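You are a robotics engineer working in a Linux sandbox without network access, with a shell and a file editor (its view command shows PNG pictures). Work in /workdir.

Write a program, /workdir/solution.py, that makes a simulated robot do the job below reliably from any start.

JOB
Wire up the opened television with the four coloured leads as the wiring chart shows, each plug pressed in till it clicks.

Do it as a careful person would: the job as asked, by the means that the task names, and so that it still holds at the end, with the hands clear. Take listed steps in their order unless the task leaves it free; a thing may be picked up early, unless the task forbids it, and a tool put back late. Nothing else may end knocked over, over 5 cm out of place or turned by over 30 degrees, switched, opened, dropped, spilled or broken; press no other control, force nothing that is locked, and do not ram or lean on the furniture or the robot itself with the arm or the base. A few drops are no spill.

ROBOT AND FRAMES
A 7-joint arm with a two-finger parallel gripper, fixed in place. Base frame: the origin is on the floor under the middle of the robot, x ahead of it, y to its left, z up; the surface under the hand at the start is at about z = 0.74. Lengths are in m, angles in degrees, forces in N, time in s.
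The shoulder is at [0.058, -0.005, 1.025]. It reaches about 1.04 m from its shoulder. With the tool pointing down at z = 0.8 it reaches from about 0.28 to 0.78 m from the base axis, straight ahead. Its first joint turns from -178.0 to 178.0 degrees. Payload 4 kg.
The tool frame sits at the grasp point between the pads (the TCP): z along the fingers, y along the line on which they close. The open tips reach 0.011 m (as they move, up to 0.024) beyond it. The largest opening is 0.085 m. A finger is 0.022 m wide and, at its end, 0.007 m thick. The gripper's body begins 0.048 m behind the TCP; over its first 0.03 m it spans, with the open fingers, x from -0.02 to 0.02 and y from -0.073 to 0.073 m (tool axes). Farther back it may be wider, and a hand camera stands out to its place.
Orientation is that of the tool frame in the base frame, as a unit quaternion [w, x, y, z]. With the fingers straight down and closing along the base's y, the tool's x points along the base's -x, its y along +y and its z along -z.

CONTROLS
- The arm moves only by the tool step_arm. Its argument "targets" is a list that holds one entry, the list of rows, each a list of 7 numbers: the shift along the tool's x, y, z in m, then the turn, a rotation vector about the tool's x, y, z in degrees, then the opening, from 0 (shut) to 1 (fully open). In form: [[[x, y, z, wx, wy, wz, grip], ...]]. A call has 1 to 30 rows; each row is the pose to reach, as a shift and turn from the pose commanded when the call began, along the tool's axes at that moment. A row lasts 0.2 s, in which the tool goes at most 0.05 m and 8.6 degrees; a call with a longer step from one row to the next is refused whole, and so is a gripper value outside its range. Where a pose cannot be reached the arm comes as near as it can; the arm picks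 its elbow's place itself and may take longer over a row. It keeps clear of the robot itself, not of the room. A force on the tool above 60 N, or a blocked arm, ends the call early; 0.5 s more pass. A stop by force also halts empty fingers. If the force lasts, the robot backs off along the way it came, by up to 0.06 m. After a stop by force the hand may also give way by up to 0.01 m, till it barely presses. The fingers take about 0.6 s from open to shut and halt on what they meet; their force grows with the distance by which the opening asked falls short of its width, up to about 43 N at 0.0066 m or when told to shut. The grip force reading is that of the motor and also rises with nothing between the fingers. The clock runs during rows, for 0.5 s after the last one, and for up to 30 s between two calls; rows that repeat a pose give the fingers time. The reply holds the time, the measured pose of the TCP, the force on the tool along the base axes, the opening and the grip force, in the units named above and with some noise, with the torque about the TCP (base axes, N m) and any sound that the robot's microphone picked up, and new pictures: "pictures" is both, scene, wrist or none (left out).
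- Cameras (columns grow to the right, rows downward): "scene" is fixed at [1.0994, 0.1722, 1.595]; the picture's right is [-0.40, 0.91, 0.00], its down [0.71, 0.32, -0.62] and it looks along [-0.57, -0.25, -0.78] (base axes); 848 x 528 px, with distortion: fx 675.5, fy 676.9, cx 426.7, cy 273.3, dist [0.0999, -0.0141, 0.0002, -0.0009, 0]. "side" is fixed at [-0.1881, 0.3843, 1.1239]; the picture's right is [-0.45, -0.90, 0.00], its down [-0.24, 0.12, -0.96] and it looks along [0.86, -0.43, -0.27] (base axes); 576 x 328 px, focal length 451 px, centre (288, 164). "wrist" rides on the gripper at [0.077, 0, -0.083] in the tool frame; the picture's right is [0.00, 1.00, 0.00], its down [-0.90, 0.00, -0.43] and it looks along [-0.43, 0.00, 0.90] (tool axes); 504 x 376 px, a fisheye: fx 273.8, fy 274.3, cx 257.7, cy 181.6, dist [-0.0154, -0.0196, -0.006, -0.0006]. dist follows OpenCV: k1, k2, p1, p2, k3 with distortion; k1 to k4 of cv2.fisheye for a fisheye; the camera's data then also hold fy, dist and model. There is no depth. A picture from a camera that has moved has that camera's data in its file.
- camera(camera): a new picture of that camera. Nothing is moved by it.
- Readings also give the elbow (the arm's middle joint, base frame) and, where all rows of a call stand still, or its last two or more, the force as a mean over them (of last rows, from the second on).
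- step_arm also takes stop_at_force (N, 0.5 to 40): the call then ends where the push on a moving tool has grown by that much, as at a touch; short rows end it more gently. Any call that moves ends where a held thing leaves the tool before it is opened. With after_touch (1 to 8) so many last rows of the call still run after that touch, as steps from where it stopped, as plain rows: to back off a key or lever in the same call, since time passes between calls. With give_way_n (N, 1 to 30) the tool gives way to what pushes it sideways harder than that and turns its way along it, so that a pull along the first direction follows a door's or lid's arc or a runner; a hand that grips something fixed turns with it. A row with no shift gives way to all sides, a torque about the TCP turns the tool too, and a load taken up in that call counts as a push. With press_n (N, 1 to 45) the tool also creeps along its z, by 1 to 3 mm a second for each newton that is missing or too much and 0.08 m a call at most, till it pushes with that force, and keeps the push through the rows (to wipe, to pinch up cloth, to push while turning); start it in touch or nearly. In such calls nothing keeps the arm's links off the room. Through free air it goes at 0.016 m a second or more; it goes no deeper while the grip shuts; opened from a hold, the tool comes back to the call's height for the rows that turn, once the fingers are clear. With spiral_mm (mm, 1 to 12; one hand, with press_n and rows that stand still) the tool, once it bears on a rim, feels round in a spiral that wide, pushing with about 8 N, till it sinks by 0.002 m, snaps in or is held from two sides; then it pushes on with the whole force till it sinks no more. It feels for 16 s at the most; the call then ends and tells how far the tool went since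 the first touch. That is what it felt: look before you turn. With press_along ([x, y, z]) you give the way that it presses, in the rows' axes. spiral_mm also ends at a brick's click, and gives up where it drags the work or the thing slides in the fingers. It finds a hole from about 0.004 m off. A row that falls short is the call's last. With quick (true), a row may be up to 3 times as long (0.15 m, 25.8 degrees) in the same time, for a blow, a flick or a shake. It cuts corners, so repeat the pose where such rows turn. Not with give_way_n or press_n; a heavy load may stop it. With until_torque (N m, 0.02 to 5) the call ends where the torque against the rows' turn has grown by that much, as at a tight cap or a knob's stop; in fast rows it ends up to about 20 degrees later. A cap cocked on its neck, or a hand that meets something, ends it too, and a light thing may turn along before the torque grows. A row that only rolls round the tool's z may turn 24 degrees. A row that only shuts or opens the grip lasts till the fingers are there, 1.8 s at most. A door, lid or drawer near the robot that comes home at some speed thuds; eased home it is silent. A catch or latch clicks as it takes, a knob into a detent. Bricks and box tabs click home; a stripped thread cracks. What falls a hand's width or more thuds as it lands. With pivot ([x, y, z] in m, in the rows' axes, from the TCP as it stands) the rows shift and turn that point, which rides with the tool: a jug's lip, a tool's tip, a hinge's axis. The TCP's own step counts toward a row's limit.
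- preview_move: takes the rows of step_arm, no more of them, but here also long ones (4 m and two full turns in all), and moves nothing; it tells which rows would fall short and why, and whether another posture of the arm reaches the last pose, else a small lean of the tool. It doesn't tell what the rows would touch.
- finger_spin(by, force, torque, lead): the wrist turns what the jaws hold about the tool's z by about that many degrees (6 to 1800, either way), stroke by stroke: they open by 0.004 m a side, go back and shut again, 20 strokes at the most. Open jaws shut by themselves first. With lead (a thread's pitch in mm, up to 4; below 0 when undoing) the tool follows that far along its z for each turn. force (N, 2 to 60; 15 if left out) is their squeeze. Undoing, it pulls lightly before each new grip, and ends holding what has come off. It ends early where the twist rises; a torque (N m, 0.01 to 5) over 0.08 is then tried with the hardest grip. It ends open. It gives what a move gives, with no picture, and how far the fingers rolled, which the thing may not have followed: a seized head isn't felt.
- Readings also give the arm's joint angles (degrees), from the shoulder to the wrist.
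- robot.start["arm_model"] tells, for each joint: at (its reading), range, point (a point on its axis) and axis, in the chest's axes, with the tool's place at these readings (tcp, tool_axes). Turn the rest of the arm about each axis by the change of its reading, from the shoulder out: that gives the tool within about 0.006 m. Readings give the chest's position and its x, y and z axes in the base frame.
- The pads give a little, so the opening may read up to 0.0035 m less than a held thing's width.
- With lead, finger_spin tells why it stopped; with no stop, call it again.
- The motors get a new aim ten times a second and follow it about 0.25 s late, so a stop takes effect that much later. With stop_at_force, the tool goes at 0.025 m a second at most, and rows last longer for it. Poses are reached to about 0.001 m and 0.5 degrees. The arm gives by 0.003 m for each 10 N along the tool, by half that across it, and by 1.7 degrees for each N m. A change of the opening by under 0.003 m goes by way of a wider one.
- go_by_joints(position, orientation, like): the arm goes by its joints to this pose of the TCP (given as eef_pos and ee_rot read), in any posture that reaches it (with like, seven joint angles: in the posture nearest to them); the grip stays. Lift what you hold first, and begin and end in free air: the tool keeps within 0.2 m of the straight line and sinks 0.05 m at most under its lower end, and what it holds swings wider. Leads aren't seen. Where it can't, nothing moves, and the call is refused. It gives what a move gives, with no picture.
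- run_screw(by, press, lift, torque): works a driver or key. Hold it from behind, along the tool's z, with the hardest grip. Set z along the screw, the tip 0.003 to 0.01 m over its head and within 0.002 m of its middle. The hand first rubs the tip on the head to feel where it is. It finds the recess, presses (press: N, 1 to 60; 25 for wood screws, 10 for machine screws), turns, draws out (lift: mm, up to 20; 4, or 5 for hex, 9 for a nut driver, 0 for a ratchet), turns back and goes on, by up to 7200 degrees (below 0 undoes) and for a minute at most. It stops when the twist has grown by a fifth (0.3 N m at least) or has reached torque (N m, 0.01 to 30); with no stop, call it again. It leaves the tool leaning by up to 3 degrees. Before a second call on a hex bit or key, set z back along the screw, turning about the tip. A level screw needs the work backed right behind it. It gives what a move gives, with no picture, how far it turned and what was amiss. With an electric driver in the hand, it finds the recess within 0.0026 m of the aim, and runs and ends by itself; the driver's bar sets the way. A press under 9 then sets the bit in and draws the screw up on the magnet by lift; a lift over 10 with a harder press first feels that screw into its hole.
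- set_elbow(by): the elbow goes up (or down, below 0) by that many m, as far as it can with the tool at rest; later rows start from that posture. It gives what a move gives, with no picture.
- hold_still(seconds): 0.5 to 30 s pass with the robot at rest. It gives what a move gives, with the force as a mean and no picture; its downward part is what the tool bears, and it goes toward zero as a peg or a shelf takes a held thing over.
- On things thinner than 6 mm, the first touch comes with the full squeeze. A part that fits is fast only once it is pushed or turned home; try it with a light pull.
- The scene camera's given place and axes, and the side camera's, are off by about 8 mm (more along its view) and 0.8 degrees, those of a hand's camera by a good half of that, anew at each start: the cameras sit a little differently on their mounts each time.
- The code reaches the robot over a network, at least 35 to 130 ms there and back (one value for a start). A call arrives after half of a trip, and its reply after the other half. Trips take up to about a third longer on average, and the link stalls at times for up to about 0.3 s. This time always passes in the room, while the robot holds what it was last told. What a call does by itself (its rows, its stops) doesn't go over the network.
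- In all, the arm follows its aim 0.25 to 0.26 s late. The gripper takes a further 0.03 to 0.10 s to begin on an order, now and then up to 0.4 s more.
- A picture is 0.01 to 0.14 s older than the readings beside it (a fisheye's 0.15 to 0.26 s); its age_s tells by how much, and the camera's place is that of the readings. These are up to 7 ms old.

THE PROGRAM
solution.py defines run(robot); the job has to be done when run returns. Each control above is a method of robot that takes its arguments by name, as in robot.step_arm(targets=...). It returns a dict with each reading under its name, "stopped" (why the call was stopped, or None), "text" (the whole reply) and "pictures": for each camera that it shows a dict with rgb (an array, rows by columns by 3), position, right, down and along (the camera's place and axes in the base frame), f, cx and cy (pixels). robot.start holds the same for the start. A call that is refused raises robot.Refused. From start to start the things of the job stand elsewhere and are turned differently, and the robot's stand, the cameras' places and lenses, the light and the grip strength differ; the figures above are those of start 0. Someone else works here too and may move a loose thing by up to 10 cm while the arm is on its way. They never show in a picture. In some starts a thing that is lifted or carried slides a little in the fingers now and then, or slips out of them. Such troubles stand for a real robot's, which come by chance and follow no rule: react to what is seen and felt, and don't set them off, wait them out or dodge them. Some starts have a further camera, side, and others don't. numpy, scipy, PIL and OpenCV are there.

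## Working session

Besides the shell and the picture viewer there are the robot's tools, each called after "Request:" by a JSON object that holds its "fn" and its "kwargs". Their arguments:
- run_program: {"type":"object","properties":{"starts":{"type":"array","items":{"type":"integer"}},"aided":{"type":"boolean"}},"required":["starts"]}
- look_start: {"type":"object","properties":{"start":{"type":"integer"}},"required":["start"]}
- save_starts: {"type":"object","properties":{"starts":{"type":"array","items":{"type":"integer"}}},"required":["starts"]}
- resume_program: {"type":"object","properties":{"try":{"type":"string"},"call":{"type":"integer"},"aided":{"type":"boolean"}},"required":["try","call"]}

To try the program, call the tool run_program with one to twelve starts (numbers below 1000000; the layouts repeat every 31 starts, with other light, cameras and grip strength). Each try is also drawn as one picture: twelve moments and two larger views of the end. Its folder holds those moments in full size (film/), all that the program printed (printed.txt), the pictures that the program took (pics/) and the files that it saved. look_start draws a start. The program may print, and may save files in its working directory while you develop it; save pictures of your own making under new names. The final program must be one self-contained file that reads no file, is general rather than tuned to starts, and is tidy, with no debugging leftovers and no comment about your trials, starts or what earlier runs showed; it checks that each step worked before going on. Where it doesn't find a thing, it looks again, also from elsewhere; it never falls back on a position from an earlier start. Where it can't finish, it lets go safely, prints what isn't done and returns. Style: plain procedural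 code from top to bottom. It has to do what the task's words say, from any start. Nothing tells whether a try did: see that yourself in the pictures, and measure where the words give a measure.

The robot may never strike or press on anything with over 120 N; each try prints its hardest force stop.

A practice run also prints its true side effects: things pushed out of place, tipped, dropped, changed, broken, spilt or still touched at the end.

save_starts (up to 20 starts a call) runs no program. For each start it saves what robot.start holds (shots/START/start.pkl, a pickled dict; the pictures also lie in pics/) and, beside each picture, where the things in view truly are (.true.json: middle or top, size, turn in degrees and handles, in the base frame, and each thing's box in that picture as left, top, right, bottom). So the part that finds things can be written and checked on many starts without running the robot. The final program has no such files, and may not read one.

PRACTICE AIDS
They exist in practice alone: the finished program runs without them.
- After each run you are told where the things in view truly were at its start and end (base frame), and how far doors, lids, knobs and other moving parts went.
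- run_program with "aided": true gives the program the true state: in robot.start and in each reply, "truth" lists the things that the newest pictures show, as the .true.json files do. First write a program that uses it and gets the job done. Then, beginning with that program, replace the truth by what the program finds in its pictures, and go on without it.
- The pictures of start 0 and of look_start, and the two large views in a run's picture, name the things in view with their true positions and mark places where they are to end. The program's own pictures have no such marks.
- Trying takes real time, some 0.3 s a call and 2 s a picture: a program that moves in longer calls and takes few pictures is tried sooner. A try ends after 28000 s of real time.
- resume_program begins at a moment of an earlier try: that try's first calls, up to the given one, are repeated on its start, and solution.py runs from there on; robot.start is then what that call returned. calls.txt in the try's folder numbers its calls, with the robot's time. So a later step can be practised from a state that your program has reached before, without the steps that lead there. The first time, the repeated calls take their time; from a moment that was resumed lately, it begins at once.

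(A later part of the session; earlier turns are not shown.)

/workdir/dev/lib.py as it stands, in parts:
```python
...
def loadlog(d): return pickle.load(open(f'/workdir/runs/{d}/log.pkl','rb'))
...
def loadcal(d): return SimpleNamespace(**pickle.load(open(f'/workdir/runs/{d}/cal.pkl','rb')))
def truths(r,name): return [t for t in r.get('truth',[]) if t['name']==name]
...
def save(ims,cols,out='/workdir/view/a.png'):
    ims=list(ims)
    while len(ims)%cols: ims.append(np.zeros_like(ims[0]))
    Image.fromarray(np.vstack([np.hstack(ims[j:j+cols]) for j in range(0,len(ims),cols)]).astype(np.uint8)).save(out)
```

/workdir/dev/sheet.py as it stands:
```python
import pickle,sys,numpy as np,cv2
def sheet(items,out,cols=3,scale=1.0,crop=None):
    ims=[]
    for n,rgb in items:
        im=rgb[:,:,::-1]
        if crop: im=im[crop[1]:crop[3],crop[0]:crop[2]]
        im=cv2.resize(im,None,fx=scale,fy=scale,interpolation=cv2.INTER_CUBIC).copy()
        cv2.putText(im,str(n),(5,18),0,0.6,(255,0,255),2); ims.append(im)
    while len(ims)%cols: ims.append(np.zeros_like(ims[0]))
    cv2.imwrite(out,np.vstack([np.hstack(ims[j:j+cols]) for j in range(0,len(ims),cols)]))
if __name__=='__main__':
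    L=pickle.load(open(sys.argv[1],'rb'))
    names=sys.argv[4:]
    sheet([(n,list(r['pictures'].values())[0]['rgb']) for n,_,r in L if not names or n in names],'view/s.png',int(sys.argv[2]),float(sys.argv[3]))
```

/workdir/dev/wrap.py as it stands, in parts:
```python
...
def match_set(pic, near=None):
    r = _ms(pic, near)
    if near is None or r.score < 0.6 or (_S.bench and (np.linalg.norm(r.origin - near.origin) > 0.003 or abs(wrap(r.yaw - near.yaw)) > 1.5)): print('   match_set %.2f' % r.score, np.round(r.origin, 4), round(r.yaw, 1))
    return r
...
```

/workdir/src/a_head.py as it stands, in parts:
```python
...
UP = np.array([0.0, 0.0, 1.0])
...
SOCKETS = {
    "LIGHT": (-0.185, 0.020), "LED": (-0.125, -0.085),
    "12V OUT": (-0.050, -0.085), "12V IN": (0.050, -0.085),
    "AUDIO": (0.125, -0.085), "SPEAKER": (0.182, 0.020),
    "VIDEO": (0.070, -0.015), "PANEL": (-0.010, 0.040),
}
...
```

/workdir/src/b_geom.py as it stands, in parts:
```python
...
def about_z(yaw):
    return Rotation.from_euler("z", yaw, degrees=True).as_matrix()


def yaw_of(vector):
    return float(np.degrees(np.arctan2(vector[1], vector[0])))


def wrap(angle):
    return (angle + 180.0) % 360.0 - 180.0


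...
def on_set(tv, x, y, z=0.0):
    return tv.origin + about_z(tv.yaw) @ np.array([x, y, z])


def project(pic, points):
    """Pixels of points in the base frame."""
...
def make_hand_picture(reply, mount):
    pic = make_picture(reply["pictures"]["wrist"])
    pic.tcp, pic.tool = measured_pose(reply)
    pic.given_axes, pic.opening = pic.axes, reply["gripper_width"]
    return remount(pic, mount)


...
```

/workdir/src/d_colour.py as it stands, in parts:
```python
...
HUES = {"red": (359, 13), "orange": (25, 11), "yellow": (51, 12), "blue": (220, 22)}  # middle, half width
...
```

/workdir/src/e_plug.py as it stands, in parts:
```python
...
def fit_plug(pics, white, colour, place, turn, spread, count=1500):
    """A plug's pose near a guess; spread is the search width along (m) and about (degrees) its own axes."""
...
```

```bash
cd /workdir && for d in runs/015_start5 runs/015_start21; do echo "== $d"; grep -v '^$' $d/printed.txt | grep -vE 'fit_plug|heard: snap' | cut -c1-190 | head -95; done
```

```text
== runs/015_start5
   match_set 0.77 [ 0.58  -0.21   0.781] 178.0
#8 t24 calibrate [8, 6, 8] misfit 0.11
#8 t24 study_bench [ 0.5758 -0.2126  0.7805] 177.3 mount [-7.2  3.2  0.6]
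#12 t34 search_plugs {'red': [((1.1), (0.46), (0.61), [-0.063, -0.201, -0.017]), ((1.07), (0.47), (0.63), [-0.011, -0.198, -0.017])], 'orange': [((0.94), (0.33), (0.56), [-0.137, -0.205, -0.
      INJECTED SHIFT [ 0.088 -0.048  0.   ] 167.6
   match_set 0.79 [ 0.5785 -0.2127  0.7805] 177.6
#22 t74 pick_up blue VIDEO misses 0 -> (0.018, [0.0, -0.0, 20.6]) w 0.0182
#23 t78 fit_held_plug c0.28 shift [-0.1  0.1 -0.1] tilt [3. 0.] | nominal err [-0.5 -0.4  0.3] yaw 1 tilt 0/3 | fit err [-0.6 -0.   0.2] yaw 1 tilt 3/3
#23 t78 bring_to_socket [-2.4  1.   0. ]
#30 t88 plug_in blue VIDEO True err [-2.2 -0.3 -0.5] yaw -0 tilt 0/2
#39 t106 pick_up blue PANEL misses 0 -> (0.018, [0.0, -0.8, 20.0]) w 0.0178
      INJECTED SHIFT [-0.006 -0.029  0.   ] 162.9
#40 t110 fit_held_plug c0.25 shift [-0.   0.1 -0.1] tilt [0. 0.] | nominal err [-0.  -0.3  0.4] yaw 0 tilt 0/1 | fit err [-0.  -0.2  0.3] yaw 0 tilt 0/1
   match_set 0.69 [ 0.5756 -0.2141  0.7805] 177.9
#43 t121 fit_held_plug c0.24 shift [-0.   0.2 -0.1] tilt [3. 0.] | nominal err [0.3 0.5 0.7] yaw -0 tilt 0/1 | fit err [0.3 1.  0.5] yaw -0 tilt 3/1
#43 t121 bring_to_socket [-0.4  1.5  0. ]
#50 t132 plug_in blue PANEL True err [-0.1  1.5 -0.5] yaw -0 tilt 0/0
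      INJECTED LEAD SHIFT [ 0.058 -0.015  0.   ]
#53 t140 pick_up red 12V IN misses 0 -> None w 0.0289
#58 t154 search_plugs {'red': [((1.11), (0.47), (0.61), [-0.066, -0.202, -0.018]), ((1.08), (0.46), (0.62), [-0.014, -0.2, -0.018])]}
#66 t172 pick_up red 12V IN misses 0 -> (0.018, [0.0, -0.2, 20.8]) w 0.018
#67 t175 fit_held_plug c0.26 shift [-0.   0.1 -0.1] tilt [-2.  0.] | nominal err [-0.1  0.3  0.5] yaw -0 tilt 1/3 | fit err [-0.1  0.2  0.5] yaw -0 tilt 1/3
#67 t175 bring_to_socket [1.4 2.4 0. ]
#74 t186 plug_in red 12V IN True err [ 1.2  1.4 -0.5] yaw -0 tilt 0/2
#83 t205 pick_up red 12V OUT misses 0 -> (0.018, [0.0, 0.3, 19.7]) w 0.0184
#84 t208 fit_held_plug c0.29 shift [-0.1  0.2 -0.2] tilt [3. 0.] | nominal err [ 0.2 -0.2  0.6] yaw 2 tilt 0/2 | fit err [0.1 0.3 0.5] yaw 2 tilt 3/2
#84 t208 bring_to_socket [1.5 1.  0. ]
#90 t217 plug_in red 12V OUT True err [ 1.4  0.1 -0.5] yaw 1 tilt 0/1
#99 t236 pick_up yellow AUDIO misses 0 -> (0.018, [0.0, 1.3, 19.3]) w 0.0181
      INJECTED SHIFT [-0.005  0.08   0.   ] 165.5
#100 t239 fit_held_plug c0.36 shift [-0.1  0.5 -0.3] tilt [0. 0.] | nominal err [-0.  -0.9  0.1] yaw 0 tilt 0/1 | fit err [-0.2 -0.4 -0.2] yaw 0 tilt 0/1
      #101 ['heard: thud'] F [0.3, 0.4, 0.1]
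   match_set 0.69 [ 0.5752 -0.2123  0.7805] 177.5
#103 t251 fit_held_plug c0.33 shift [-0.2  0.2 -0.2] tilt [2. 0.] | nominal err [-0.  -0.4  0.2] yaw 1 tilt 0/1 | fit err [-0.2 -0.   0. ] yaw 1 tilt 1/1
#103 t251 bring_to_socket [1.1 0.4 0. ]
#110 t263 plug_in yellow AUDIO True err [ 1.9  0.  -0.5] yaw 0 tilt 0/1
#113 t272 pick_up yellow SPEAKER misses 0 -> None w 0.0288
#122 t297 search_plugs {'yellow': [((0.89), (0.34), (0.51), [-0.014, -0.029, -0.006])]}
#130 t321 pick_up yellow SPEAKER misses 0 -> (0.018, [0.0, -0.3, 23.1]) w 0.0188
#131 t325 fit_held_plug c0.23 shift [-0.  -0.2  0.1] tilt [0. 0.] | nominal err [-0.1  0.2 -8.6] yaw -180 tilt 0/175 | fit err [-0.1 -0.  -8.4] yaw -180 tilt 0/175
#131 t325 bring_to_socket [0.6 0.9 0. ]
#142 t343 press_on_head False
#142 t343 plug_in yellow SPEAKER False err [ 4.2 28.5  8.5] yaw -130 tilt 0/165
#151 t366 search_plugs {'yellow': [((0.89), (0.41), (0.59), [0.177, -0.008, -0.007])]}
      #156 ['stopped in row 3: the force on the tool changed by as much a'] F [-0.1, 0.6, 0.3]
#158 t394 pick_up yellow SPEAKER misses 1 -> None w 0.0287
#167 t417 search_plugs {'yellow': [((0.88), (0.4), (0.58), [0.177, -0.008, -0.007])]}
      #174 ['stopped in row 5: the force on the tool changed by as much a'] F [-0.9, 1.5, 1.3]
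#176 t447 pick_up yellow SPEAKER misses 2 -> None w 0.0227
#185 t470 search_plugs {'yellow': [((0.88), (0.38), (0.62), [0.176, -0.007, -0.007])]}
#193 t501 pick_up yellow SPEAKER misses 0 -> (0.018, [0.0, -6.9, 19.4]) w 0.0177
#194 t504 fit_held_plug c0.28 shift [-0.   0.2 -0.1] tilt [2. 0.] | nominal err [ 0.   0.3 -7.7] yaw 180 tilt 0/175 | fit err [-0.   0.5 -7.9] yaw 180 tilt 1/175
#194 t504 bring_to_socket [0.3 0.9 0. ]
      #197 ['stopped in row 14: the force on the tool changed by as much '] F [-0.4, 0.5, 0.2]
#207 t539 press_on_head False
#207 t539 plug_in yellow SPEAKER False err [ 6.1 31.6  8.5] yaw -128 tilt 0/171
#216 t562 search_plugs {'yellow': [((0.88), (0.38), (0.6), [0.175, -0.011, -0.007])]}
      #222 ['stopped in row 3: the force on the tool changed by as much a'] F [-0.4, -0.5, 1.9]
#224 t586 pick_up yellow SPEAKER misses 1 -> None w 0.0286
#233 t608 search_plugs {'yellow': [((0.88), (0.38), (0.59), [0.175, -0.01, -0.007])]}
#241 t633 pick_up yellow SPEAKER misses 0 -> (0.012, [0.6, -0.0, 25.1]) w 0.012
#242 t636 fit_held_plug c0.29 shift [-0.8  0.  -0.5] tilt [-0. -2.] | nominal err [ 0.8 -0.5 -6.6] yaw -180 tilt 0/175 | fit err [-0.1 -0.5 -7.1] yaw -180 tilt 2/175
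#242 t636 bring_to_socket [0.3 1.1 0. ]
      #245 ['stopped in row 14: the force on the tool changed by as much '] F [-0.9, 0.1, 1.9]
      #254 ['stopped in row 10: the force on the tool changed by as much '] F [1.7, -0.6, 1.4]
#255 t673 press_on_head False
#255 t673 plug_in yellow SPEAKER False err [ 1.  11.4 -8.5] yaw -143 tilt 0/162
#264 t696 search_plugs {'yellow': [((0.91), (0.33), (0.68), [0.18, 0.01, 0.01])]}
#271 t719 pick_up yellow SPEAKER misses 0 -> (0.018, [0.0, -0.2, 21.6]) w 0.0185
#272 t722 fit_held_plug c0.29 shift [-0.   0.7 -0.5] tilt [-20.   0.] | nominal err [ 0.2  3.  -7.9] yaw 180 tilt 0/162 | fit err [ 0.2  4.7 -7. ] yaw 180 tilt 19/162
#272 t722 bring_to_socket [0.3 0.9 0. ]
      #276 ['stopped in row 13: the force on the tool changed by as much '] F [-0.4, -0.9, 2.3]
      #284 ['stopped in row 9: the force on the tool changed by as much a'] F [-0.4, 0.4, 2.8]
#285 t757 press_on_head False
#285 t757 plug_in yellow SPEAKER False err [ 4.5 -1.5 -8.5] yaw -154 tilt 0/158
#306 t824 search_plugs {'yellow': [((0.89), (0.42), (0.56), [0.177, 0.022, 0.01])]}
#313 t844 pick_up yellow SPEAKER misses 0 -> (0.018, [0.0, 2.2, 22.6]) w 0.0187
#314 t847 fit_held_plug c0.27 shift [-0.   0.7 -0.5] tilt [6. 0.] | nominal err [-0.7  1.5 -8.6] yaw -180 tilt 0/163 | fit err [-0.7  1.8 -9.3] yaw -180 tilt 6/163
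#314 t847 bring_to_socket [0.5 0.8 0. ]
      #317 ['stopped in row 14: the force on the tool changed by as much '] F [0.2, 0.4, 1.3]
      #322 ['stopped in row 10: the force on the tool changed by as much '] F [0.2, 0.3, 2.2]
#323 t862 press_on_head False
#323 t862 plug_in yellow SPEAKER False err [ 1.  11.4 -8.5] yaw -143 tilt 0/159
#332 t884 search_plugs {'yellow': [((0.92), (0.35), (0.66), [0.18, 0.01, 0.011])]}
#339 t911 pick_up yellow SPEAKER misses 0 -> (0.018, [0.0, 0.3, 20.1]) w 0.0179
#340 t914 fit_held_plug c0.24 shift [-0.  -0.6  0.4] tilt [-3.  0.] | nominal err [-0.3  1.6 -9.1] yaw 180 tilt 0/170 | fit err [-0.3  1.3 -8.6] yaw 180 tilt 3/170
#340 t914 bring_to_socket [0.3 1.  0. ]
      #344 ['stopped in row 14: the force on the tool changed by as much '] F [-0.5, 0.3, 1.7]
      #351 ['stopped in row 8: the force on the tool changed by as much a'] F [0.4, 0.5, -0.9]
#352 t931 press_on_head False
#352 t931 plug_in yellow SPEAKER False err [ 1.5 22.4  7.5] yaw -133 tilt 0/160
      INJECTED LEAD SHIFT [-0.004 -0.015  0.   ]
#355 t940 pick_up orange LED misses 0 -> None w 0.0289
#360 t954 search_plugs {'orange': [((0.93), (0.31), (0.56), [-0.19, -0.207, -0.018]), ((0.93), (0.32), (0.55), [-0.138, -0.204, -0.018])]}
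#366 t970 pick_up orange LED misses 0 -> (0.018, [0.0, 0.4, 20.2]) w 0.018
== runs/015_start21
   match_set 0.79 [ 0.556 -0.188  0.781] -179.0
#8 t25 calibrate [8, 6, 7] misfit 0.17
#8 t25 study_bench [ 0.5681 -0.1775  0.7793] -178.9 mount [-3.1 -3.  11.1]
#12 t35 search_plugs {'red': [((1.05), (0.45), (0.58), [-0.085, -0.212, -0.018]), ((1.03), (0.46), (0.59), [-0.033, -0.213, -0.017])], 'orange': [((0.98), (0.39), (0.6), [-0.21, -0.21, -0.01
      INJECTED SHIFT [ 0.076 -0.065  0.   ] -191.3
   match_set 0.78 [ 0.569  -0.1776  0.7793] -178.3
#22 t75 pick_up blue VIDEO misses 0 -> (0.018, [0.0, 0.1, 21.3]) w 0.018
#23 t79 fit_held_plug c0.21 shift [ 0.   0.1 -0. ] tilt [3. 0.] | nominal err [-0.1 -0.6 -1.9] yaw -0 tilt 0/2 | fit err [-0.1 -0.4 -1.9] yaw -0 tilt 3/2
#23 t79 bring_to_socket [-0.9  2.6  0. ]
#28 t88 plug_in blue VIDEO True err [-0.6  1.7 -1.7] yaw -0 tilt 0/2
#37 t106 pick_up blue PANEL misses 0 -> (0.018, [0.0, 0.0, 18.8]) w 0.0184
      INJECTED SHIFT [-0.014  0.026  0.   ] -180.6
#38 t110 fit_held_plug c0.18 shift [ 0.1  0.3 -0.2] tilt [5. 0.] | nominal err [-0.1 -0.8 -0.7] yaw 2 tilt 0/3 | fit err [-0.  -0.2 -0.9] yaw 2 tilt 4/3
   match_set 0.76 [ 0.5676 -0.1763  0.7793] -178.6
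#41 t120 fit_held_plug c0.16 shift [ 0.   0.3 -0.3] tilt [5. 0.] | nominal err [ 0.4 -0.5 -0.8] yaw 1 tilt 0/3 | fit err [ 0.4  0.1 -1.1] yaw 1 tilt 4/3
#41 t120 bring_to_socket [-0.  -0.3  0. ]
#47 t130 plug_in blue PANEL True err [ 0.4 -0.  -1.7] yaw 0 tilt 0/3
      INJECTED LEAD SHIFT [0.027 0.054 0.   ]
#50 t139 pick_up red 12V IN misses 0 -> None w 0.0285
#55 t154 search_plugs {'red': [((1.04), (0.46), (0.58), [-0.087, -0.21, -0.017]), ((1.03), (0.46), (0.59), [-0.035, -0.211, -0.017])]}
#62 t172 pick_up red 12V IN misses 0 -> (0.018, [0.0, -0.7, 19.6]) w 0.018
#63 t176 fit_held_plug c0.24 shift [ 0.   0.2 -0.2] tilt [2. 0.] | nominal err [ 0.7 -0.4 -2. ] yaw 0 tilt 0/2 | fit err [ 0.7 -0.1 -2.2] yaw 0 tilt 2/2
#63 t176 bring_to_socket [1.  0.2 0. ]
#70 t187 plug_in red 12V IN True err [ 1.5 -0.5 -1.7] yaw -1 tilt 0/2
#79 t206 pick_up red 12V OUT misses 0 -> (0.018, [0.0, -1.5, 21.1]) w 0.0186
#80 t210 fit_held_plug c0.26 shift [ 0.1  0.  -0. ] tilt [2. 0.] | nominal err [ 0.5 -0.4 -0.9] yaw 2 tilt 0/2 | fit err [ 0.5 -0.3 -0.9] yaw 2 tilt 2/2
#80 t210 bring_to_socket [ 1.4 -0.5  0. ]
#85 t218 plug_in red 12V OUT True err [ 1.5 -1.  -1.7] yaw 0 tilt 0/1
#94 t238 pick_up yellow AUDIO misses 0 -> (0.018, [0.0, 1.0, 20.8]) w 0.018
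      INJECTED SHIFT [0.073 0.033 0.   ] -168.7
#95 t242 fit_held_plug c0.21 shift [ 0.   0.2 -0.2] tilt [0. 0.] | nominal err [-0.2 -0.4 -1.6] yaw -0 tilt 0/1 | fit err [-0.2 -0.1 -1.8] yaw -0 tilt 0/1
   match_set 0.73 [ 0.5697 -0.1767  0.7793] -178.7
#98 t255 fit_held_plug c0.19 shift [ 0.   0.1 -0.1] tilt [2. 0.] | nominal err [ 0.1 -0.3 -1.7] yaw -1 tilt 0/1 | fit err [ 0.1 -0.1 -1.8] yaw -1 tilt 2/1
#98 t255 bring_to_socket [-0.8  1.8  0. ]
#103 t264 plug_in yellow AUDIO True err [-0.7  1.7 -1.7] yaw -1 tilt 0/1
#106 t274 pick_up yellow SPEAKER misses 0 -> None w 0.0288
#111 t289 search_plugs {'yellow': [((1.08), (0.56), (0.52), [0.083, -0.143, -0.027])]}
      #118 ['stopped in row 4: the force on the tool changed by as much a'] F [-0.3, -0.1, 1.2]
#120 t314 pick_up yellow SPEAKER misses 1 -> None w 0.0288
#125 t328 search_plugs {'yellow': [((1.08), (0.56), (0.53), [0.083, -0.143, -0.028])]}
#131 t352 pick_up yellow SPEAKER misses 0 -> (0.012, [-0.2, 0.0, 25.7]) w 0.012
#132 t358 fit_held_plug c0.36 shift [-0.5  0.  -0.4] tilt [-0. -7.] | nominal err [ 4.7 -0.3 -3.7] yaw -1 tilt 0/86 | fit err [ 4.3 -0.3 -4.7] yaw -1 tilt 7/86
#132 t358 bring_to_socket [-2.7  1.2  0. ]
      #136 ['stopped in row 13: the force on the tool changed by as much '] F [-0.8, 0.6, 1.0]
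#145 t388 press_on_head False
#145 t388 plug_in yellow SPEAKER False err [11.6 33.7  5.3] yaw -177 tilt 0/149
#154 t411 search_plugs {'yellow': [((0.92), (0.48), (0.55), [0.166, -0.013, -0.002])]}
      #160 ['stopped in row 5: the force on the tool changed by as much a'] F [-0.3, -0.3, 1.3]
#161 t438 pick_up yellow SPEAKER misses 0 -> (0.018, [0.0, -0.7, 22.7]) w 0.0183
#162 t440 fit_held_plug c0.25 shift [-0.   1.1 -0.8] tilt [10.  0.] | nominal err [-0.2  1.1 -6.2] yaw -179 tilt 0/168 | fit err [-0.2  1.8 -7.4] yaw -179 tilt 10/168
#162 t440 bring_to_socket [-2.1  2.2  0. ]
      #164 ['stopped in row 14: the force on the tool changed by as much '] F [1.3, 0.1, 0.8]
      #173 ['stopped in row 8: the force on the tool changed by as much a'] F [0.3, -0.6, 2.8]
#174 t467 press_on_head False
#174 t467 plug_in yellow SPEAKER False err [  3.8  -0.1 -10.7] yaw -174 tilt 0/163
#183 t490 search_plugs {'yellow': [((0.92), (0.41), (0.68), [0.176, 0.02, 0.013])]}
#190 t518 pick_up yellow SPEAKER misses 0 -> (0.018, [0.0, -0.3, 19.4]) w 0.0182
#191 t520 fit_held_plug c0.26 shift [-0.  -0.1  0.1] tilt [-7.  0.] | nominal err [  0.5   2.9 -10.7] yaw -178 tilt 1/158 | fit err [  0.5   3.4 -10.2] yaw -178 tilt 8/158
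#191 t520 bring_to_socket [-2.1  1.6  0. ]
      #194 ['stopped in row 14: the force on the tool changed by as much '] F [0.0, 0.3, 1.3]
#201 t537 press_on_head False
#201 t537 plug_in yellow SPEAKER False err [ 7.6 34.8  5.3] yaw -173 tilt 0/148
#210 t561 search_plugs {'yellow': [((0.9), (0.47), (0.55), [0.17, -0.014, -0.002])]}
      #217 ['stopped in row 5: the force on the tool changed by as much a'] F [-0.7, -0.3, 0.2]
#218 t588 pick_up yellow SPEAKER misses 0 -> (0.018, [0.0, -0.8, 21.2]) w 0.0186
#219 t590 fit_held_plug c0.24 shift [ 0.   1.9 -1.5] tilt [6. 0.] | nominal err [-0.3  0.1 -5.8] yaw -180 tilt 0/171 | fit err [-0.3  1.7 -7.5] yaw -180 tilt 6/171
#219 t590 bring_to_socket [-2.1  1.9  0. ]
      #223 ['stopped in row 14: the force on the tool changed by as much '] F [-1.2, 0.5, 2.3]
      #230 ['stopped in row 8: the force on the tool changed by as much a'] F [0.3, 0.1, 2.2]
#231 t614 press_on_head False
#231 t614 plug_in yellow SPEAKER False err [ -2.2   0.  -10.7] yaw -172 tilt 0/162
#240 t636 search_plugs {'yellow': [((0.92), (0.39), (0.6), [0.182, 0.02, 0.013])]}
#248 t661 pick_up yellow SPEAKER misses 0 -> (0.018, [0.0, 0.5, 20.9]) w 0.0185
#249 t663 fit_held_plug c0.24 shift [ 0.  -1.   0.8] tilt [-12.   0.] | nominal err [  0.5   3.1 -11.9] yaw -179 tilt 0/154 | fit err [  0.5   3.4 -10.6] yaw -179 tilt 12/154
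#249 t663 bring_to_socket [-2.2  2.1  0. ]
      #252 ['stopped in row 14: the force on the tool changed by as much '] F [-0.9, 0.7, 2.8]
#259 t680 press_on_head False
#259 t680 plug_in yellow SPEAKER False err [13.7 39.7  5.3] yaw -179 tilt 0/150
#268 t702 search_plugs {'yellow': [((0.95), (0.49), (0.52), [0.164, -0.02, -0.002])]}
#276 t728 pick_up yellow SPEAKER misses 0 -> (0.018, [0.0, -0.8, 23.3]) w 0.0195
#277 t730 fit_held_plug c0.31 shift [ 0.   2.5 -1.9] tilt [-29.   0.] | nominal err [ 0.1  1.4 -7.9] yaw 180 tilt 0/166 | fit err [ 0.1  5.8 -7.4] yaw 180 tilt 28/166
#277 t730 bring_to_socket [-2.   1.9  0. ]
      #281 ['stopped in row 12: the force on the tool changed by as much '] F [0.0, 0.4, 1.0]
      #290 ['stopped in row 9: the force on the tool changed by as much a'] F [0.5, 0.5, 2.4]
#291 t768 press_on_head False
#291 t768 plug_in yellow SPEAKER False err [ -1.2   1.  -10.7] yaw -172 tilt 0/161
#300 t790 search_plugs {'yellow': [((0.88), (0.38), (0.56), [0.18, 0.02, 0.013])]}
#308 t814 pick_up yellow SPEAKER misses 0 -> (0.018, [0.0, -0.3, 20.3]) w 0.0182
#309 t816 fit_held_plug c0.24 shift [-0.  -1.8  1.4] tilt [-7.  0.] | nominal err [  0.    4.1 -11.3] yaw 180 tilt 0/151 | fit err [-0.   2.9 -9.5] yaw 180 tilt 7/151
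#309 t816 bring_to_socket [-1.9  2.   0. ]
      #312 ['stopped in row 13: the force on the tool changed by as much '] F [-1.1, 0.2, 0.7]
#321 t842 press_on_head False
#321 t842 plug_in yellow SPEAKER False err [ 4.6 32.9  5.3] yaw -173 tilt 0/154
#330 t866 search_plugs {'yellow': [((0.89), (0.44), (0.53), [0.174, -0.013, -0.003])]}
#337 t894 pick_up yellow SPEAKER misses 0 -> (0.018, [0.0, -0.3, 20.7]) w 0.0184
```

```bash
cd /workdir && ls runs/015_start5/pics | sed -n 1,400p | tr '\n' ' ' | cut -c1-1500; echo; sed -n 1,60p dev/lib.py
```

```text
000_scene.json 000_scene.png 000_side.json 000_side.png 000_wrist.json 000_wrist.png 002_scene.json 002_scene.png 003_side.json 003_side.png 006_wrist.json 006_wrist.png 007_wrist.json 007_wrist.png 009_wrist.json 009_wrist.png 011_wrist.json 011_wrist.png 013_wrist.json 013_wrist.png 014_wrist.json 014_wrist.png 016_wrist.json 016_wrist.png 017_wrist.json 017_wrist.png 018_wrist.json 018_wrist.png 020_wrist.json 020_wrist.png 021_wrist.json 021_wrist.png 023_wrist.json 023_wrist.png 024_wrist.json 024_wrist.png 032_wrist.json 032_wrist.png 042_wrist.json 042_wrist.png 043_wrist.json 043_wrist.png 045_wrist.json 045_wrist.png 046_wrist.json 046_wrist.png 053_wrist.json 053_wrist.png 055_wrist.json 055_wrist.png 056_wrist.json 056_wrist.png 058_wrist.json 058_wrist.png 068_wrist.json 068_wrist.png 069_wrist.json 069_wrist.png 071_wrist.json 071_wrist.png 072_wrist.json 072_wrist.png 073_wrist.json 073_wrist.png 075_wrist.json 075_wrist.png 076_wrist.json 076_wrist.png 077_wrist.json 077_wrist.png 078_wrist.json 078_wrist.png 080_wrist.json 080_wrist.png 081_wrist.json 081_wrist.png 088_wrist.json 088_wrist.png 097_wrist.json 097_wrist.png 099_wrist.json 099_wrist.png 100_wrist.json 100_wrist.png 101_wrist.json 101_wrist.png 108_wrist.json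 108_wrist.png 116_wrist.json 116_wrist.png 117_wrist.json 117_wrist.png 119_wrist.json 119_wrist.png 120_wrist.json 120_wrist.png 127_wrist.json 127_wrist.png 128_wrist.json 128_wrist.png 129_wrist.json 129_wrist.png 130_wrist.json 130_wrist.

import pickle,glob,sys,time,json
sys.path.insert(0,'/workdir/dev')
from sheet import sheet
exec(''.join(open(f).read() for f in sorted(glob.glob('/workdir/src/[a-z]_*.py'))))
def loadlog(d): return pickle.load(open(f'/workdir/runs/{d}/log.pkl','rb'))
def wrists(L): return [r for n,a,r in L[1:] if r.get('pictures') and 'wrist' in r['pictures'] and 'eef_pos' in r]
def draw_head(pic,fits,half=40,scale=4):
    c=project(pic,fits[0].place); x0,y0=int(c[0])-half,int(c[1])-half
    im=cv2.warpAffine(pic.rgb.astype(np.uint8),np.array([[scale,0,-x0*scale],[0,scale,-y0*scale]],float),(2*half*scale,2*half*scale),flags=cv2.INTER_CUBIC)
    e,s,f,n=head_outline()
    for fit in fits:
        eye=fit.turn.T@(pic.place-fit.place)
        for k in range(12):
            if max(eye@s[k,j]-np.abs(s[k,j])@HEAD/2 for j in (0,1))>0:
                for p in project(pic,fit.place+e[k]@fit.turn.T): cv2.circle(im,(int(round((p[0]-x0)*scale)),int(round((p[1]-y0)*scale))),1,(0,255,255),-1)
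    return im
def loadcal(d): return SimpleNamespace(**pickle.load(open(f'/workdir/runs/{d}/cal.pkl','rb')))
def truths(r,name): return [t for t in r.get('truth',[]) if t['name']==name]
from PIL import Image
def save(ims,cols,out='/workdir/view/a.png'):
    ims=list(ims)
    while len(ims)%cols: ims.append(np.zeros_like(ims[0]))
    Image.fromarray(np.vstack([np.hstack(ims[j:j+cols]) for j in range(0,len(ims),cols)]).astype(np.uint8)).save(out)
```

View /workdir/runs/015_start5/film.png

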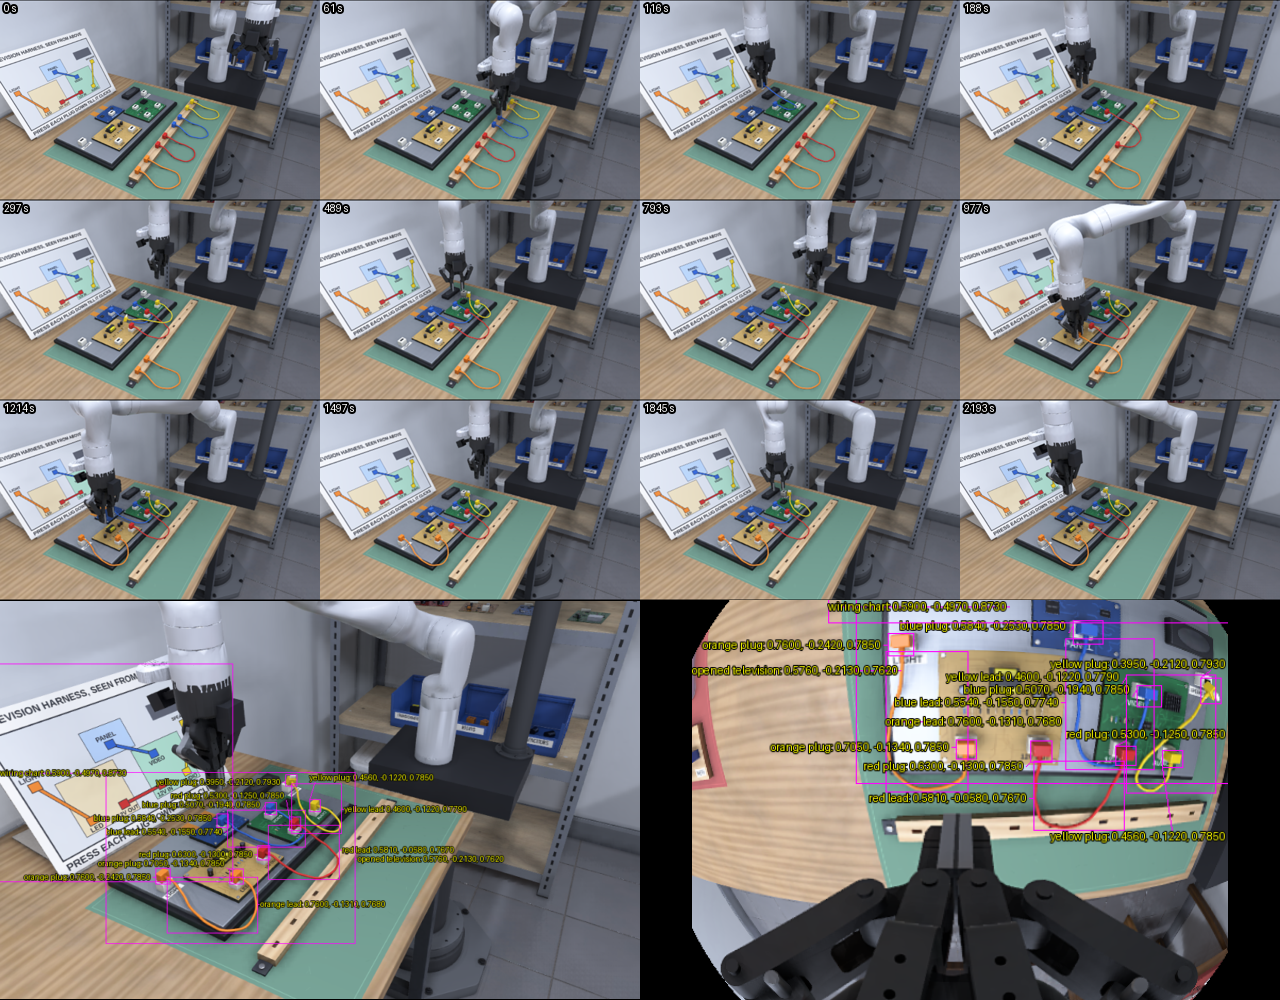

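```bash
cd /workdir && cat > dev/t31.py <<'EOF'
exec(open('/workdir/dev/lib.py').read())
ims=[]
for d,calls in (('015_start5',[100,101,102,123,124,125,152,153,154]),('015_start21',[95,96,97,112,113,114,155,156,157])):
    L=loadlog(d); cal=loadcal(d)
    for i in calls:
        r=L[i][2]
        if not (r.get('pictures') and 'wrist' in r['pictures']): print(d,i,'no pic'); continue
        pic=make_hand_picture(r,cal.mount)
        T=truths(r,'yellow plug'); print(d,i,[(t['centre'],t['yaw'],t['tilt']) for t in T])
        t=max(T,key=lambda t:t['tilt'])
        c=project(pic,np.array(t['centre'])); half=40; x0,y0=int(c[0])-half,int(c[1])-half; s=3
        ims.append(cv2.warpAffine(pic.rgb.astype(np.uint8),np.array([[s,0,-x0*s],[0,s,-y0*s]],float),(2*half*s,2*half*s),flags=cv2.INTER_CUBIC))
save(ims,6)
EOF
python dev/t31.py
```

```text
015_start5 100 [([0.477, 0.001, 0.82], 165.0, 1), ([0.346, -0.015, 0.76], 174.0, 4)]
015_start5 101 [([0.576, -0.117, 0.904], 165.0, 1), ([0.707, -0.203, 0.78], 135.0, 94)]
015_start5 102 [([0.576, -0.193, 0.906], 177.0, 1), ([0.699, -0.211, 0.785], 61.0, 138)]
015_start5 123 [([0.456, -0.122, 0.785], 177.0, 1), ([0.588, -0.184, 0.778], 27.0, 156)]
015_start5 124 [([0.456, -0.122, 0.785], 177.0, 1), ([0.588, -0.184, 0.778], 27.0, 156)]
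015_start5 125 [([0.456, -0.122, 0.785], 177.0, 1), ([0.588, -0.184, 0.778], 27.0, 156)]
015_start5 152 [([0.456, -0.122, 0.785], 177.0, 1), ([0.398, -0.196, 0.776], -53.0, 165)]
015_start5 153 [([0.456, -0.122, 0.785], 177.0, 1), ([0.398, -0.196, 0.776], -53.0, 165)]
015_start5 154 [([0.456, -0.122, 0.785], 177.0, 1), ([0.398, -0.196, 0.776], -53.0, 165)]
015_start21 95 [([0.497, -0.064, 0.821], -168.0, 1), ([0.346, 0.035, 0.76], 173.0, 6)]
015_start21 96 [([0.637, -0.123, 0.905], -168.0, 1), ([0.499, -0.034, 0.751], 98.0, 57)]
015_start21 97 [([0.57, -0.156, 0.905], -178.0, 1), ([0.499, -0.036, 0.75], 95.0, 60)]
015_start21 112 [([0.442, -0.093, 0.785], -178.0, 1), ([0.483, -0.033, 0.75], -82.0, 65)]
015_start21 113 [([0.442, -0.093, 0.785], -178.0, 1), ([0.483, -0.033, 0.75], -82.0, 65)]
015_start21 114 [([0.442, -0.093, 0.785], -178.0, 1), ([0.483, -0.033, 0.75], -82.0, 65)]
015_start21 155 [([0.442, -0.094, 0.785], -178.0, 0), ([0.399, -0.167, 0.778], -2.0, 149)]
015_start21 156 [([0.442, -0.094, 0.785], -178.0, 0), ([0.399, -0.167, 0.778], -2.0, 149)]
015_start21 157 [([0.442, -0.094, 0.785], -178.0, 0), ([0.399, -0.167, 0.778], -2.0, 149)]
```

View /workdir/view/a.png

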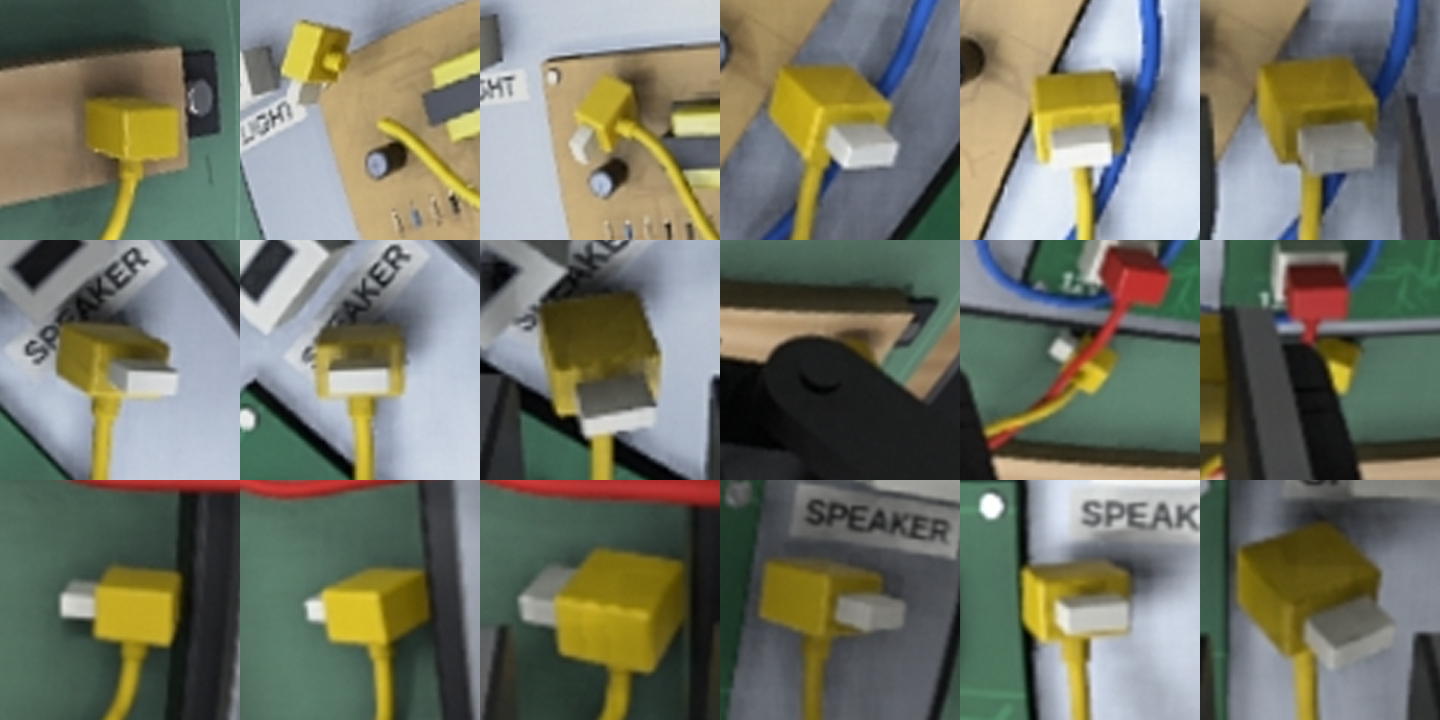

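```bash
cd /workdir && cat > dev/t32.py <<'EOF'
exec(open('/workdir/dev/lib.py').read())
import os
for d in sorted(os.listdir('runs')):
    if d[:3] not in ('009','010','011','012','013','014'): continue
    if not os.path.exists(f'runs/{d}/cal.pkl'): continue
    L=loadlog(d); cal=loadcal(d); out=[]
    R=about_z(cal.tv.yaw)
    for colour in HUES:
        # first moment at which exactly one plug is seated
        for i,(n,k,r) in enumerate(L):
            T=truths(r,colour+' plug')
            if len(T)<2: continue
            def seated(t): return any(np.linalg.norm(np.array(t['centre'])-on_set(cal.tv,*SOCKETS[s],0.004))<0.005 for s in SOCKETS)
            s=[seated(t) for t in T]
            if sum(s)==1:
                t=T[s.index(False)]; u=T[s.index(True)]
                p=R.T@(np.array(t['centre'])-cal.tv.origin)
                out.append('%s d%.0f z%.0f t%d y%.0f'%(colour[0],1000*np.linalg.norm(np.array(t['centre'])-u['centre']),t['centre'][2]*1000-758,t['tilt'],wrap(t['yaw']-cal.tv.yaw)))
                break
    print(d,' | '.join(out))
EOF
python dev/t32.py
```

```text
009_start10 r d182 z2 t6 y10 | o d157 z2 t9 y10 | y d148 z2 t5 y-3 | b d191 z2 t6 y9
009_start11 r d215 z2 t5 y-1 | o d162 z2 t6 y-1 | y d125 z2 t7 y-14 | b d193 z2 t6 y-1
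009_start14 r d194 z2 t6 y6 | o d155 z2 t6 y5 | y d145 z2 t8 y-7 | b d195 z2 t6 y5
009_start6 r d210 z2 t5 y13 | o d178 z2 t6 y13 | y d108 z2 t7 y0 | b d190 z2 t8 y13
009_start8 r d169 z2 t8 y8 | o d141 z2 t8 y7 | y d153 z2 t7 y-6 | b d184 z2 t6 y7
009_start9 r d219 z2 t4 y0 | o d167 z2 t6 y0 | y d130 z2 t9 y-13 | b d199 z2 t5 y0
010_start13 r d183 z2 t5 y8 | o d149 z2 t8 y7 | y d145 z2 t7 y-6 | b d189 z2 t6 y7
010_start16 r d132 z3 t13 y9 | o d105 z2 t10 y9 | y d155 z2 t3 y-4 | b d174 z-5 t20 y86
010_start17 r d206 z2 t4 y2 | o d156 z2 t6 y2 | y d110 z2 t7 y-11 | b d180 z2 t7 y2
010_start18 r d195 z2 t3 y11 | o d165 z2 t8 y11 | y d113 z1 t4 y-2 | b d181 z2 t7 y11
010_start20 r d196 z2 t7 y9 | o d167 z2 t8 y9 | y d159 z2 t6 y-5 | b d207 z2 t8 y7
010_start21 r d186 z2 t7 y6 | o d152 z2 t8 y6 | y d163 z2 t6 y-8 | b d199 z3 t15 y2
011_start16 r d132 z2 t8 y9 | o d105 z3 t11 y9 | y d155 z2 t5 y-4 | b d155 z2 t7 y9
011_start22 r d209 z2 t3 y6 | o d166 z2 t8 y6 | y d106 z2 t9 y-7 | b d183 z2 t8 y6
011_start24 r d217 z2 t4 y5 | o d175 z2 t8 y5 | y d126 z2 t9 y-8 | b d201 z2 t7 y5
011_start26 r d220 z3 t6 y5 | o d178 z2 t8 y5 | y d137 z1 t5 y-8 | b d208 z3 t10 y3
012_start0 r d200 z3 t6 y9 | o d163 z2 t8 y9 | y d117 z2 t8 y-4 | b d185 z3 t8 y9
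012_start12 r d172 z2 t6 y11 | o d146 z2 t9 y10 | y d132 z2 t6 y-3 | b d173 z2 t8 y10
012_start28 r d174 z2 t7 y5 | o d137 z2 t8 y5 | y d151 z2 t7 y-8 | b d185 z2 t6 y4
012_start29 r d160 z2 t6 y13 | o d137 z2 t9 y12 | y d131 z2 t7 y-1 | b d162 z2 t7 y12
012_start30 r d205 z2 t6 y5 | o d162 z2 t7 y5 | y d115 z2 t8 y-8 | b d185 z2 t7 y5
012_start5 r d165 z1 t3 y9 | o d141 z2 t9 y8 | y d155 z2 t7 y-5 | b d182 z1 t5 y8
013_start15 r d186 z2 t6 y6 | o d143 z2 t6 y6 | y d125 z2 t7 y-7 | b d176 z2 t5 y6
013_start16 r d131 z2 t7 y9 | o d105 z2 t8 y9 | y d155 z1 t5 y-4 | b d155 z1 t2 y9
013_start2 r d200 z3 t7 y9 | o d161 z1 t3 y9 | y d100 z1 t5 y-4 | b d175 z1 t1 y9
013_start3 r d139 z2 t6 y4 | o d101 z1 t6 y4 | y d152 z2 t7 y-9 | b d158 z2 t8 y4
013_start30 r d206 z2 t6 y7 | o d162 z2 t8 y7 | y d115 z2 t8 y-6 | b d185 z2 t7 y7
014_start16 r d131 z2 t6 y9 | o d105 z2 t9 y9 | y d155 z1 t4 y-4 | b d155 z2 t8 y9
014_start2 r d201 z2 t8 y9 | o d161 z2 t6 y9 | y d100 z2 t9 y-4 | b d175 z2 t7 y9
014_start26 r d220 z2 t6 y5 | o d177 z2 t7 y5 | y d137 z1 t2 y-8 | b d208 z3 t9 y4
014_start8 r d169 z2 t9 y8 | o d140 z2 t9 y7 | y d153 z1 t1 y-6 | b d183 z2 t8 y7
```

```bash
cd /workdir && cat > dev/t33.py <<'EOF'
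exec(open('/workdir/dev/lib.py').read())
import os
rng=np.random.default_rng(0); rows=[]
for d in sorted(os.listdir('runs')):
    if d[:3] not in ('011','012','014'): continue
    if not os.path.exists(f'runs/{d}/cal.pkl'): continue
    L=loadlog(d); cal=loadcal(d)
    if not hasattr(cal,'marks'): print(d,'no marks'); continue
    out=[]
    for a,b,n in cal.marks:
        if n!='fit_held_plug': continue
        r=L[a-1][2]; pic=make_hand_picture(r,cal.mount)
        ang=rng.uniform(0,6.28); near=SimpleNamespace(origin=cal.tv.origin+0.08*np.array([np.cos(ang),np.sin(ang),0]),yaw=cal.tv.yaw+rng.uniform(-15,15))
        t=time.time(); s=match_set(pic,near)
        e=np.linalg.norm(s.origin-cal.tv.origin)*1000; y=wrap(s.yaw-cal.tv.yaw)
        out.append('%.2f/%.0f/%.0f'%(s.score,e,y)); rows.append((s.score,e,abs(y)))
    print(d,' '.join(out),'%.1fs'%(time.time()-t))
rows=np.array(rows); print(len(rows),(rows[:,0]<0.5).sum(),((rows[:,0]>=0.5)&((rows[:,1]>4)|(rows[:,2]>2))).sum())
EOF
python dev/t33.py
```

```text
011_start16 0.70/3/0 0.66/2/-1 0.66/3/0 0.62/2/-0 0.55/4/0 0.58/5/-1 0.55/29/5 0.26/255/-28 2.0s
011_start22 0.70/1/0 0.65/1/-0 0.66/1/-0 0.64/2/0 0.55/3/1 0.55/2/0 0.56/3/1 0.63/5/3 1.6s
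011_start24 0.71/2/-0 0.68/1/0 0.68/2/-0 0.64/0/-0 0.58/0/1 0.60/2/0 0.57/3/1 0.20/90/31 1.5s
011_start26 0.69/2/-0 0.67/1/0 0.66/2/-0 0.60/2/1 0.54/3/-0 0.56/4/-0 0.55/30/5 0.21/89/29 1.5s
012_start0 0.70/2/0 0.65/3/0 0.67/2/0 0.62/0/-0 0.57/1/1 0.58/3/-0 0.55/2/-0 0.23/168/-42 1.7s
012_start12 0.71/2/-0 0.66/2/-0 0.68/1/0 0.64/2/-0 0.58/0/-0 0.59/1/0 0.57/2/-0 0.64/5/2 1.5s
012_start28 0.69/1/0 0.67/1/-0 0.66/1/-0 0.62/1/-0 0.55/0/0 0.56/3/-0 0.54/25/10 0.19/96/28 1.4s
012_start29 0.70/1/0 0.66/2/-1 0.66/2/-0 0.63/0/0 0.55/2/-0 0.58/3/-0 0.56/30/1 0.64/5/2 1.4s
012_start30 0.70/2/1 0.65/1/-0 0.67/2/-0 0.63/1/0 0.57/2/-0 0.59/3/0 0.59/5/1 0.17/217/-34 0.39/27/9 0.55/3/1 0.66/1/-0 0.60/2/-0 0.60/1/1 0.53/2/0 0.58/2/-0 0.56/3/1 0.64/5/2 0.64/5/2 1.4s
012_start5 0.68/1/0 0.67/1/1 0.66/1/0 0.62/1/-0 0.55/2/0 0.55/2/0 0.54/28/3 0.26/243/-25 1.4s
014_start16 0.69/4/-1 0.66/3/0 0.66/4/0 0.62/2/0 0.54/5/0 0.58/7/-0 0.56/29/2 0.36/265/-27 1.5s
014_start2 0.69/2/0 0.66/1/1 0.65/2/-0 0.62/1/-0 0.53/1/0 0.55/3/-1 0.55/29/2 0.21/89/32 1.5s
014_start26 0.69/2/-0 0.67/2/-0 0.66/0/0 0.62/0/-0 0.54/1/-0 0.55/3/0 0.54/24/10 0.20/93/27 1.5s
014_start8 0.70/1/-0 0.67/1/-0 0.66/1/-0 0.64/2/0 0.55/1/0 0.58/2/-0 0.59/5/2 0.16/85/33 1.5s
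122 12 20
```

```bash
cd /workdir && python - <<'EOF'
exec(open('/workdir/dev/lib.py').read())
L=loadlog('015_start5'); 
print(L[123][2]['truth'][:3])
cal=loadcal('015_start5')
print([m for m in cal.marks if 120<m[0]<135])
EOF
ls dev; grep -n "resume\|start\[" dev/*.py | head
```

```text
[{'name': 'orange lead', 'centre': [0.747, 0.057, 0.747], 'corners': [[0.721, -0.004, 0.762], [0.774, -0.004, 0.762], [0.77, 0.096, 0.742], [0.718, 0.096, 0.742]], 'top_z': 0.762}, {'name': 'orange plug', 'centre': [0.774, -0.015, 0.758], 'size': [0.018, 0.012, 0.025], 'yaw': 180.0, 'tilt': 0, 'foot_top_z': [0.746, 0.771]}, {'name': 'orange plug', 'centre': [0.721, -0.015, 0.758], 'size': [0.018, 0.012, 0.025], 'yaw': -180.0, 'tilt': 0, 'foot_top_z': [0.746, 0.771]}]
[(123, 123, 'fit_plug'), (123, 123, 'fit_plug'), (123, 123, 'fit_plug'), (123, 123, 'fit_plug'), (123, 123, 'fit_plug'), (125, 125, 'fit_plug'), (126, 126, 'fit_plug'), (123, 131, 'pick_up'), (132, 132, 'fit_held_plug'), (131, 132, 'bring_to_socket'), (131, 143, 'plug_in')]
base.py
brief.sh
cal0.pkl
cam.py
drops.py
ex1.py
ex2.py
ex3.py
ex4.py
ex5.py
lib.py
mkbands.py
mont.py
mont2.py
sheet.py
shift.py
t1.py
t10.py
t11.py
t12.py
t13.py
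t14.py
t15.py
t16.py
t17.py
t18.py
t19.py
t2.py
t20.py
t21.py
t22.py
t23.py
t24.py
t25.py
t26.py
t27.py
t28.py
t29.py
t3.py
t30.py
t31.py
t32.py
t33.py
t4.py
t5.py
t6.py
t7.py
t8.py
t9.py
wrap.py
dev/ex1.py:3:    T = robot.start['truth']
dev/ex3.py:4:    tv = match_set(make_picture(robot.start['pictures']['scene']))
dev/ex4.py:37:    tv = match_set(make_picture(robot.start['pictures']['scene']))
dev/ex5.py:37:    tv = match_set(make_picture(robot.start['pictures']['scene']))
```

```bash
cd /workdir && cat > dev/t34.py <<'EOF'
# dataset of close-up pairs
exec(open('/workdir/dev/lib.py').read())
import os
data=[]
for d in sorted(os.listdir('runs')):
    if d[:3] not in ('012','013','014','015'): continue
    if not os.path.exists(f'runs/{d}/cal.pkl'): continue
    L=loadlog(d); cal=loadcal(d)
    lines=[l for l in open(f'runs/{d}/printed.txt') if ' pick_up ' in l]
    marks=[m for m in cal.marks if m[2]=='pick_up']
    if len(lines)!=len(marks): print(d,len(lines),len(marks)); continue
    for (a,b,n),l in zip(marks,lines):
        colour=l.split()[3]
        rs=[r for _,_,r in L[a:b] if r.get('pictures') and 'wrist' in r['pictures']]
        if len(rs)<3: continue
        pics=[make_hand_picture(r,cal.mount) for r in rs[:3]]
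        T=truths(rs[2],colour+' plug') or truths(rs[1],colour+' plug')
        if not T: continue
        t=min(T,key=lambda t:np.linalg.norm(np.array(t['centre'])[:2]-pics[2].tcp[:2]))
        inrail=abs(t['centre'][2]-0.759)<0.0025 and t['tilt']<12
        if inrail and np.random.rand()<0.75: continue
        c=np.array(t['centre'])+0.005*np.cos(np.radians(t['tilt']))*UP
        f=fit_plug(pics[:2],cal.white,colour,c,np.eye(3),(0.006,0.006,0.006,25,25,180),4000)
        f=fit_plug(pics[:2],cal.white,colour,f.place,about_z(yaw_of(f.turn[:,0])),(0.009,0.009,0.009,20,20,25),5000)
        for p in pics: p.rgb=p.rgb.astype(np.uint8)
        data.append(dict(run=d,call=a,colour=colour,pics=pics,white=cal.white,truth=t,fit=f,inrail=inrail))
pickle.dump(data,open('/tmp/closeups.pkl','wb'))
print(len(data),sum(x['truth']['tilt']>45 for x in data),sum(x['inrail'] for x in data))
print(sorted(x['truth']['tilt'] for x in data))
EOF
time python dev/t34.py
```

```text
140 50 35
[0, 0, 0, 0, 0, 0, 0, 0, 0, 0, 0, 0, 0, 0, 0, 0, 0, 0, 0, 0, 0, 0, 0, 0, 0, 0, 1, 1, 1, 1, 1, 1, 1, 1, 1, 2, 2, 2, 3, 3, 3, 3, 3, 3, 3, 3, 3, 4, 4, 5, 5, 5, 6, 6, 6, 6, 6, 7, 7, 7, 7, 7, 7, 7, 7, 7, 7, 8, 8, 8, 8, 9, 9, 13, 14, 15, 15, 16, 16, 17, 19, 19, 20, 21, 21, 21, 21, 21, 21, 21, 65, 65, 126, 143, 144, 148, 149, 150, 151, 151, 151, 152, 152, 152, 152, 152, 153, 153, 154, 156, 158, 159, 159, 160, 160, 160, 160, 160, 161, 161, 161, 161, 161, 161, 161, 162, 162, 162, 162, 162, 163, 165, 165, 165, 167, 168, 168, 170, 171, 172]
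real	4m12.702s
user	4m0.764s
sys	0m7.698s
```

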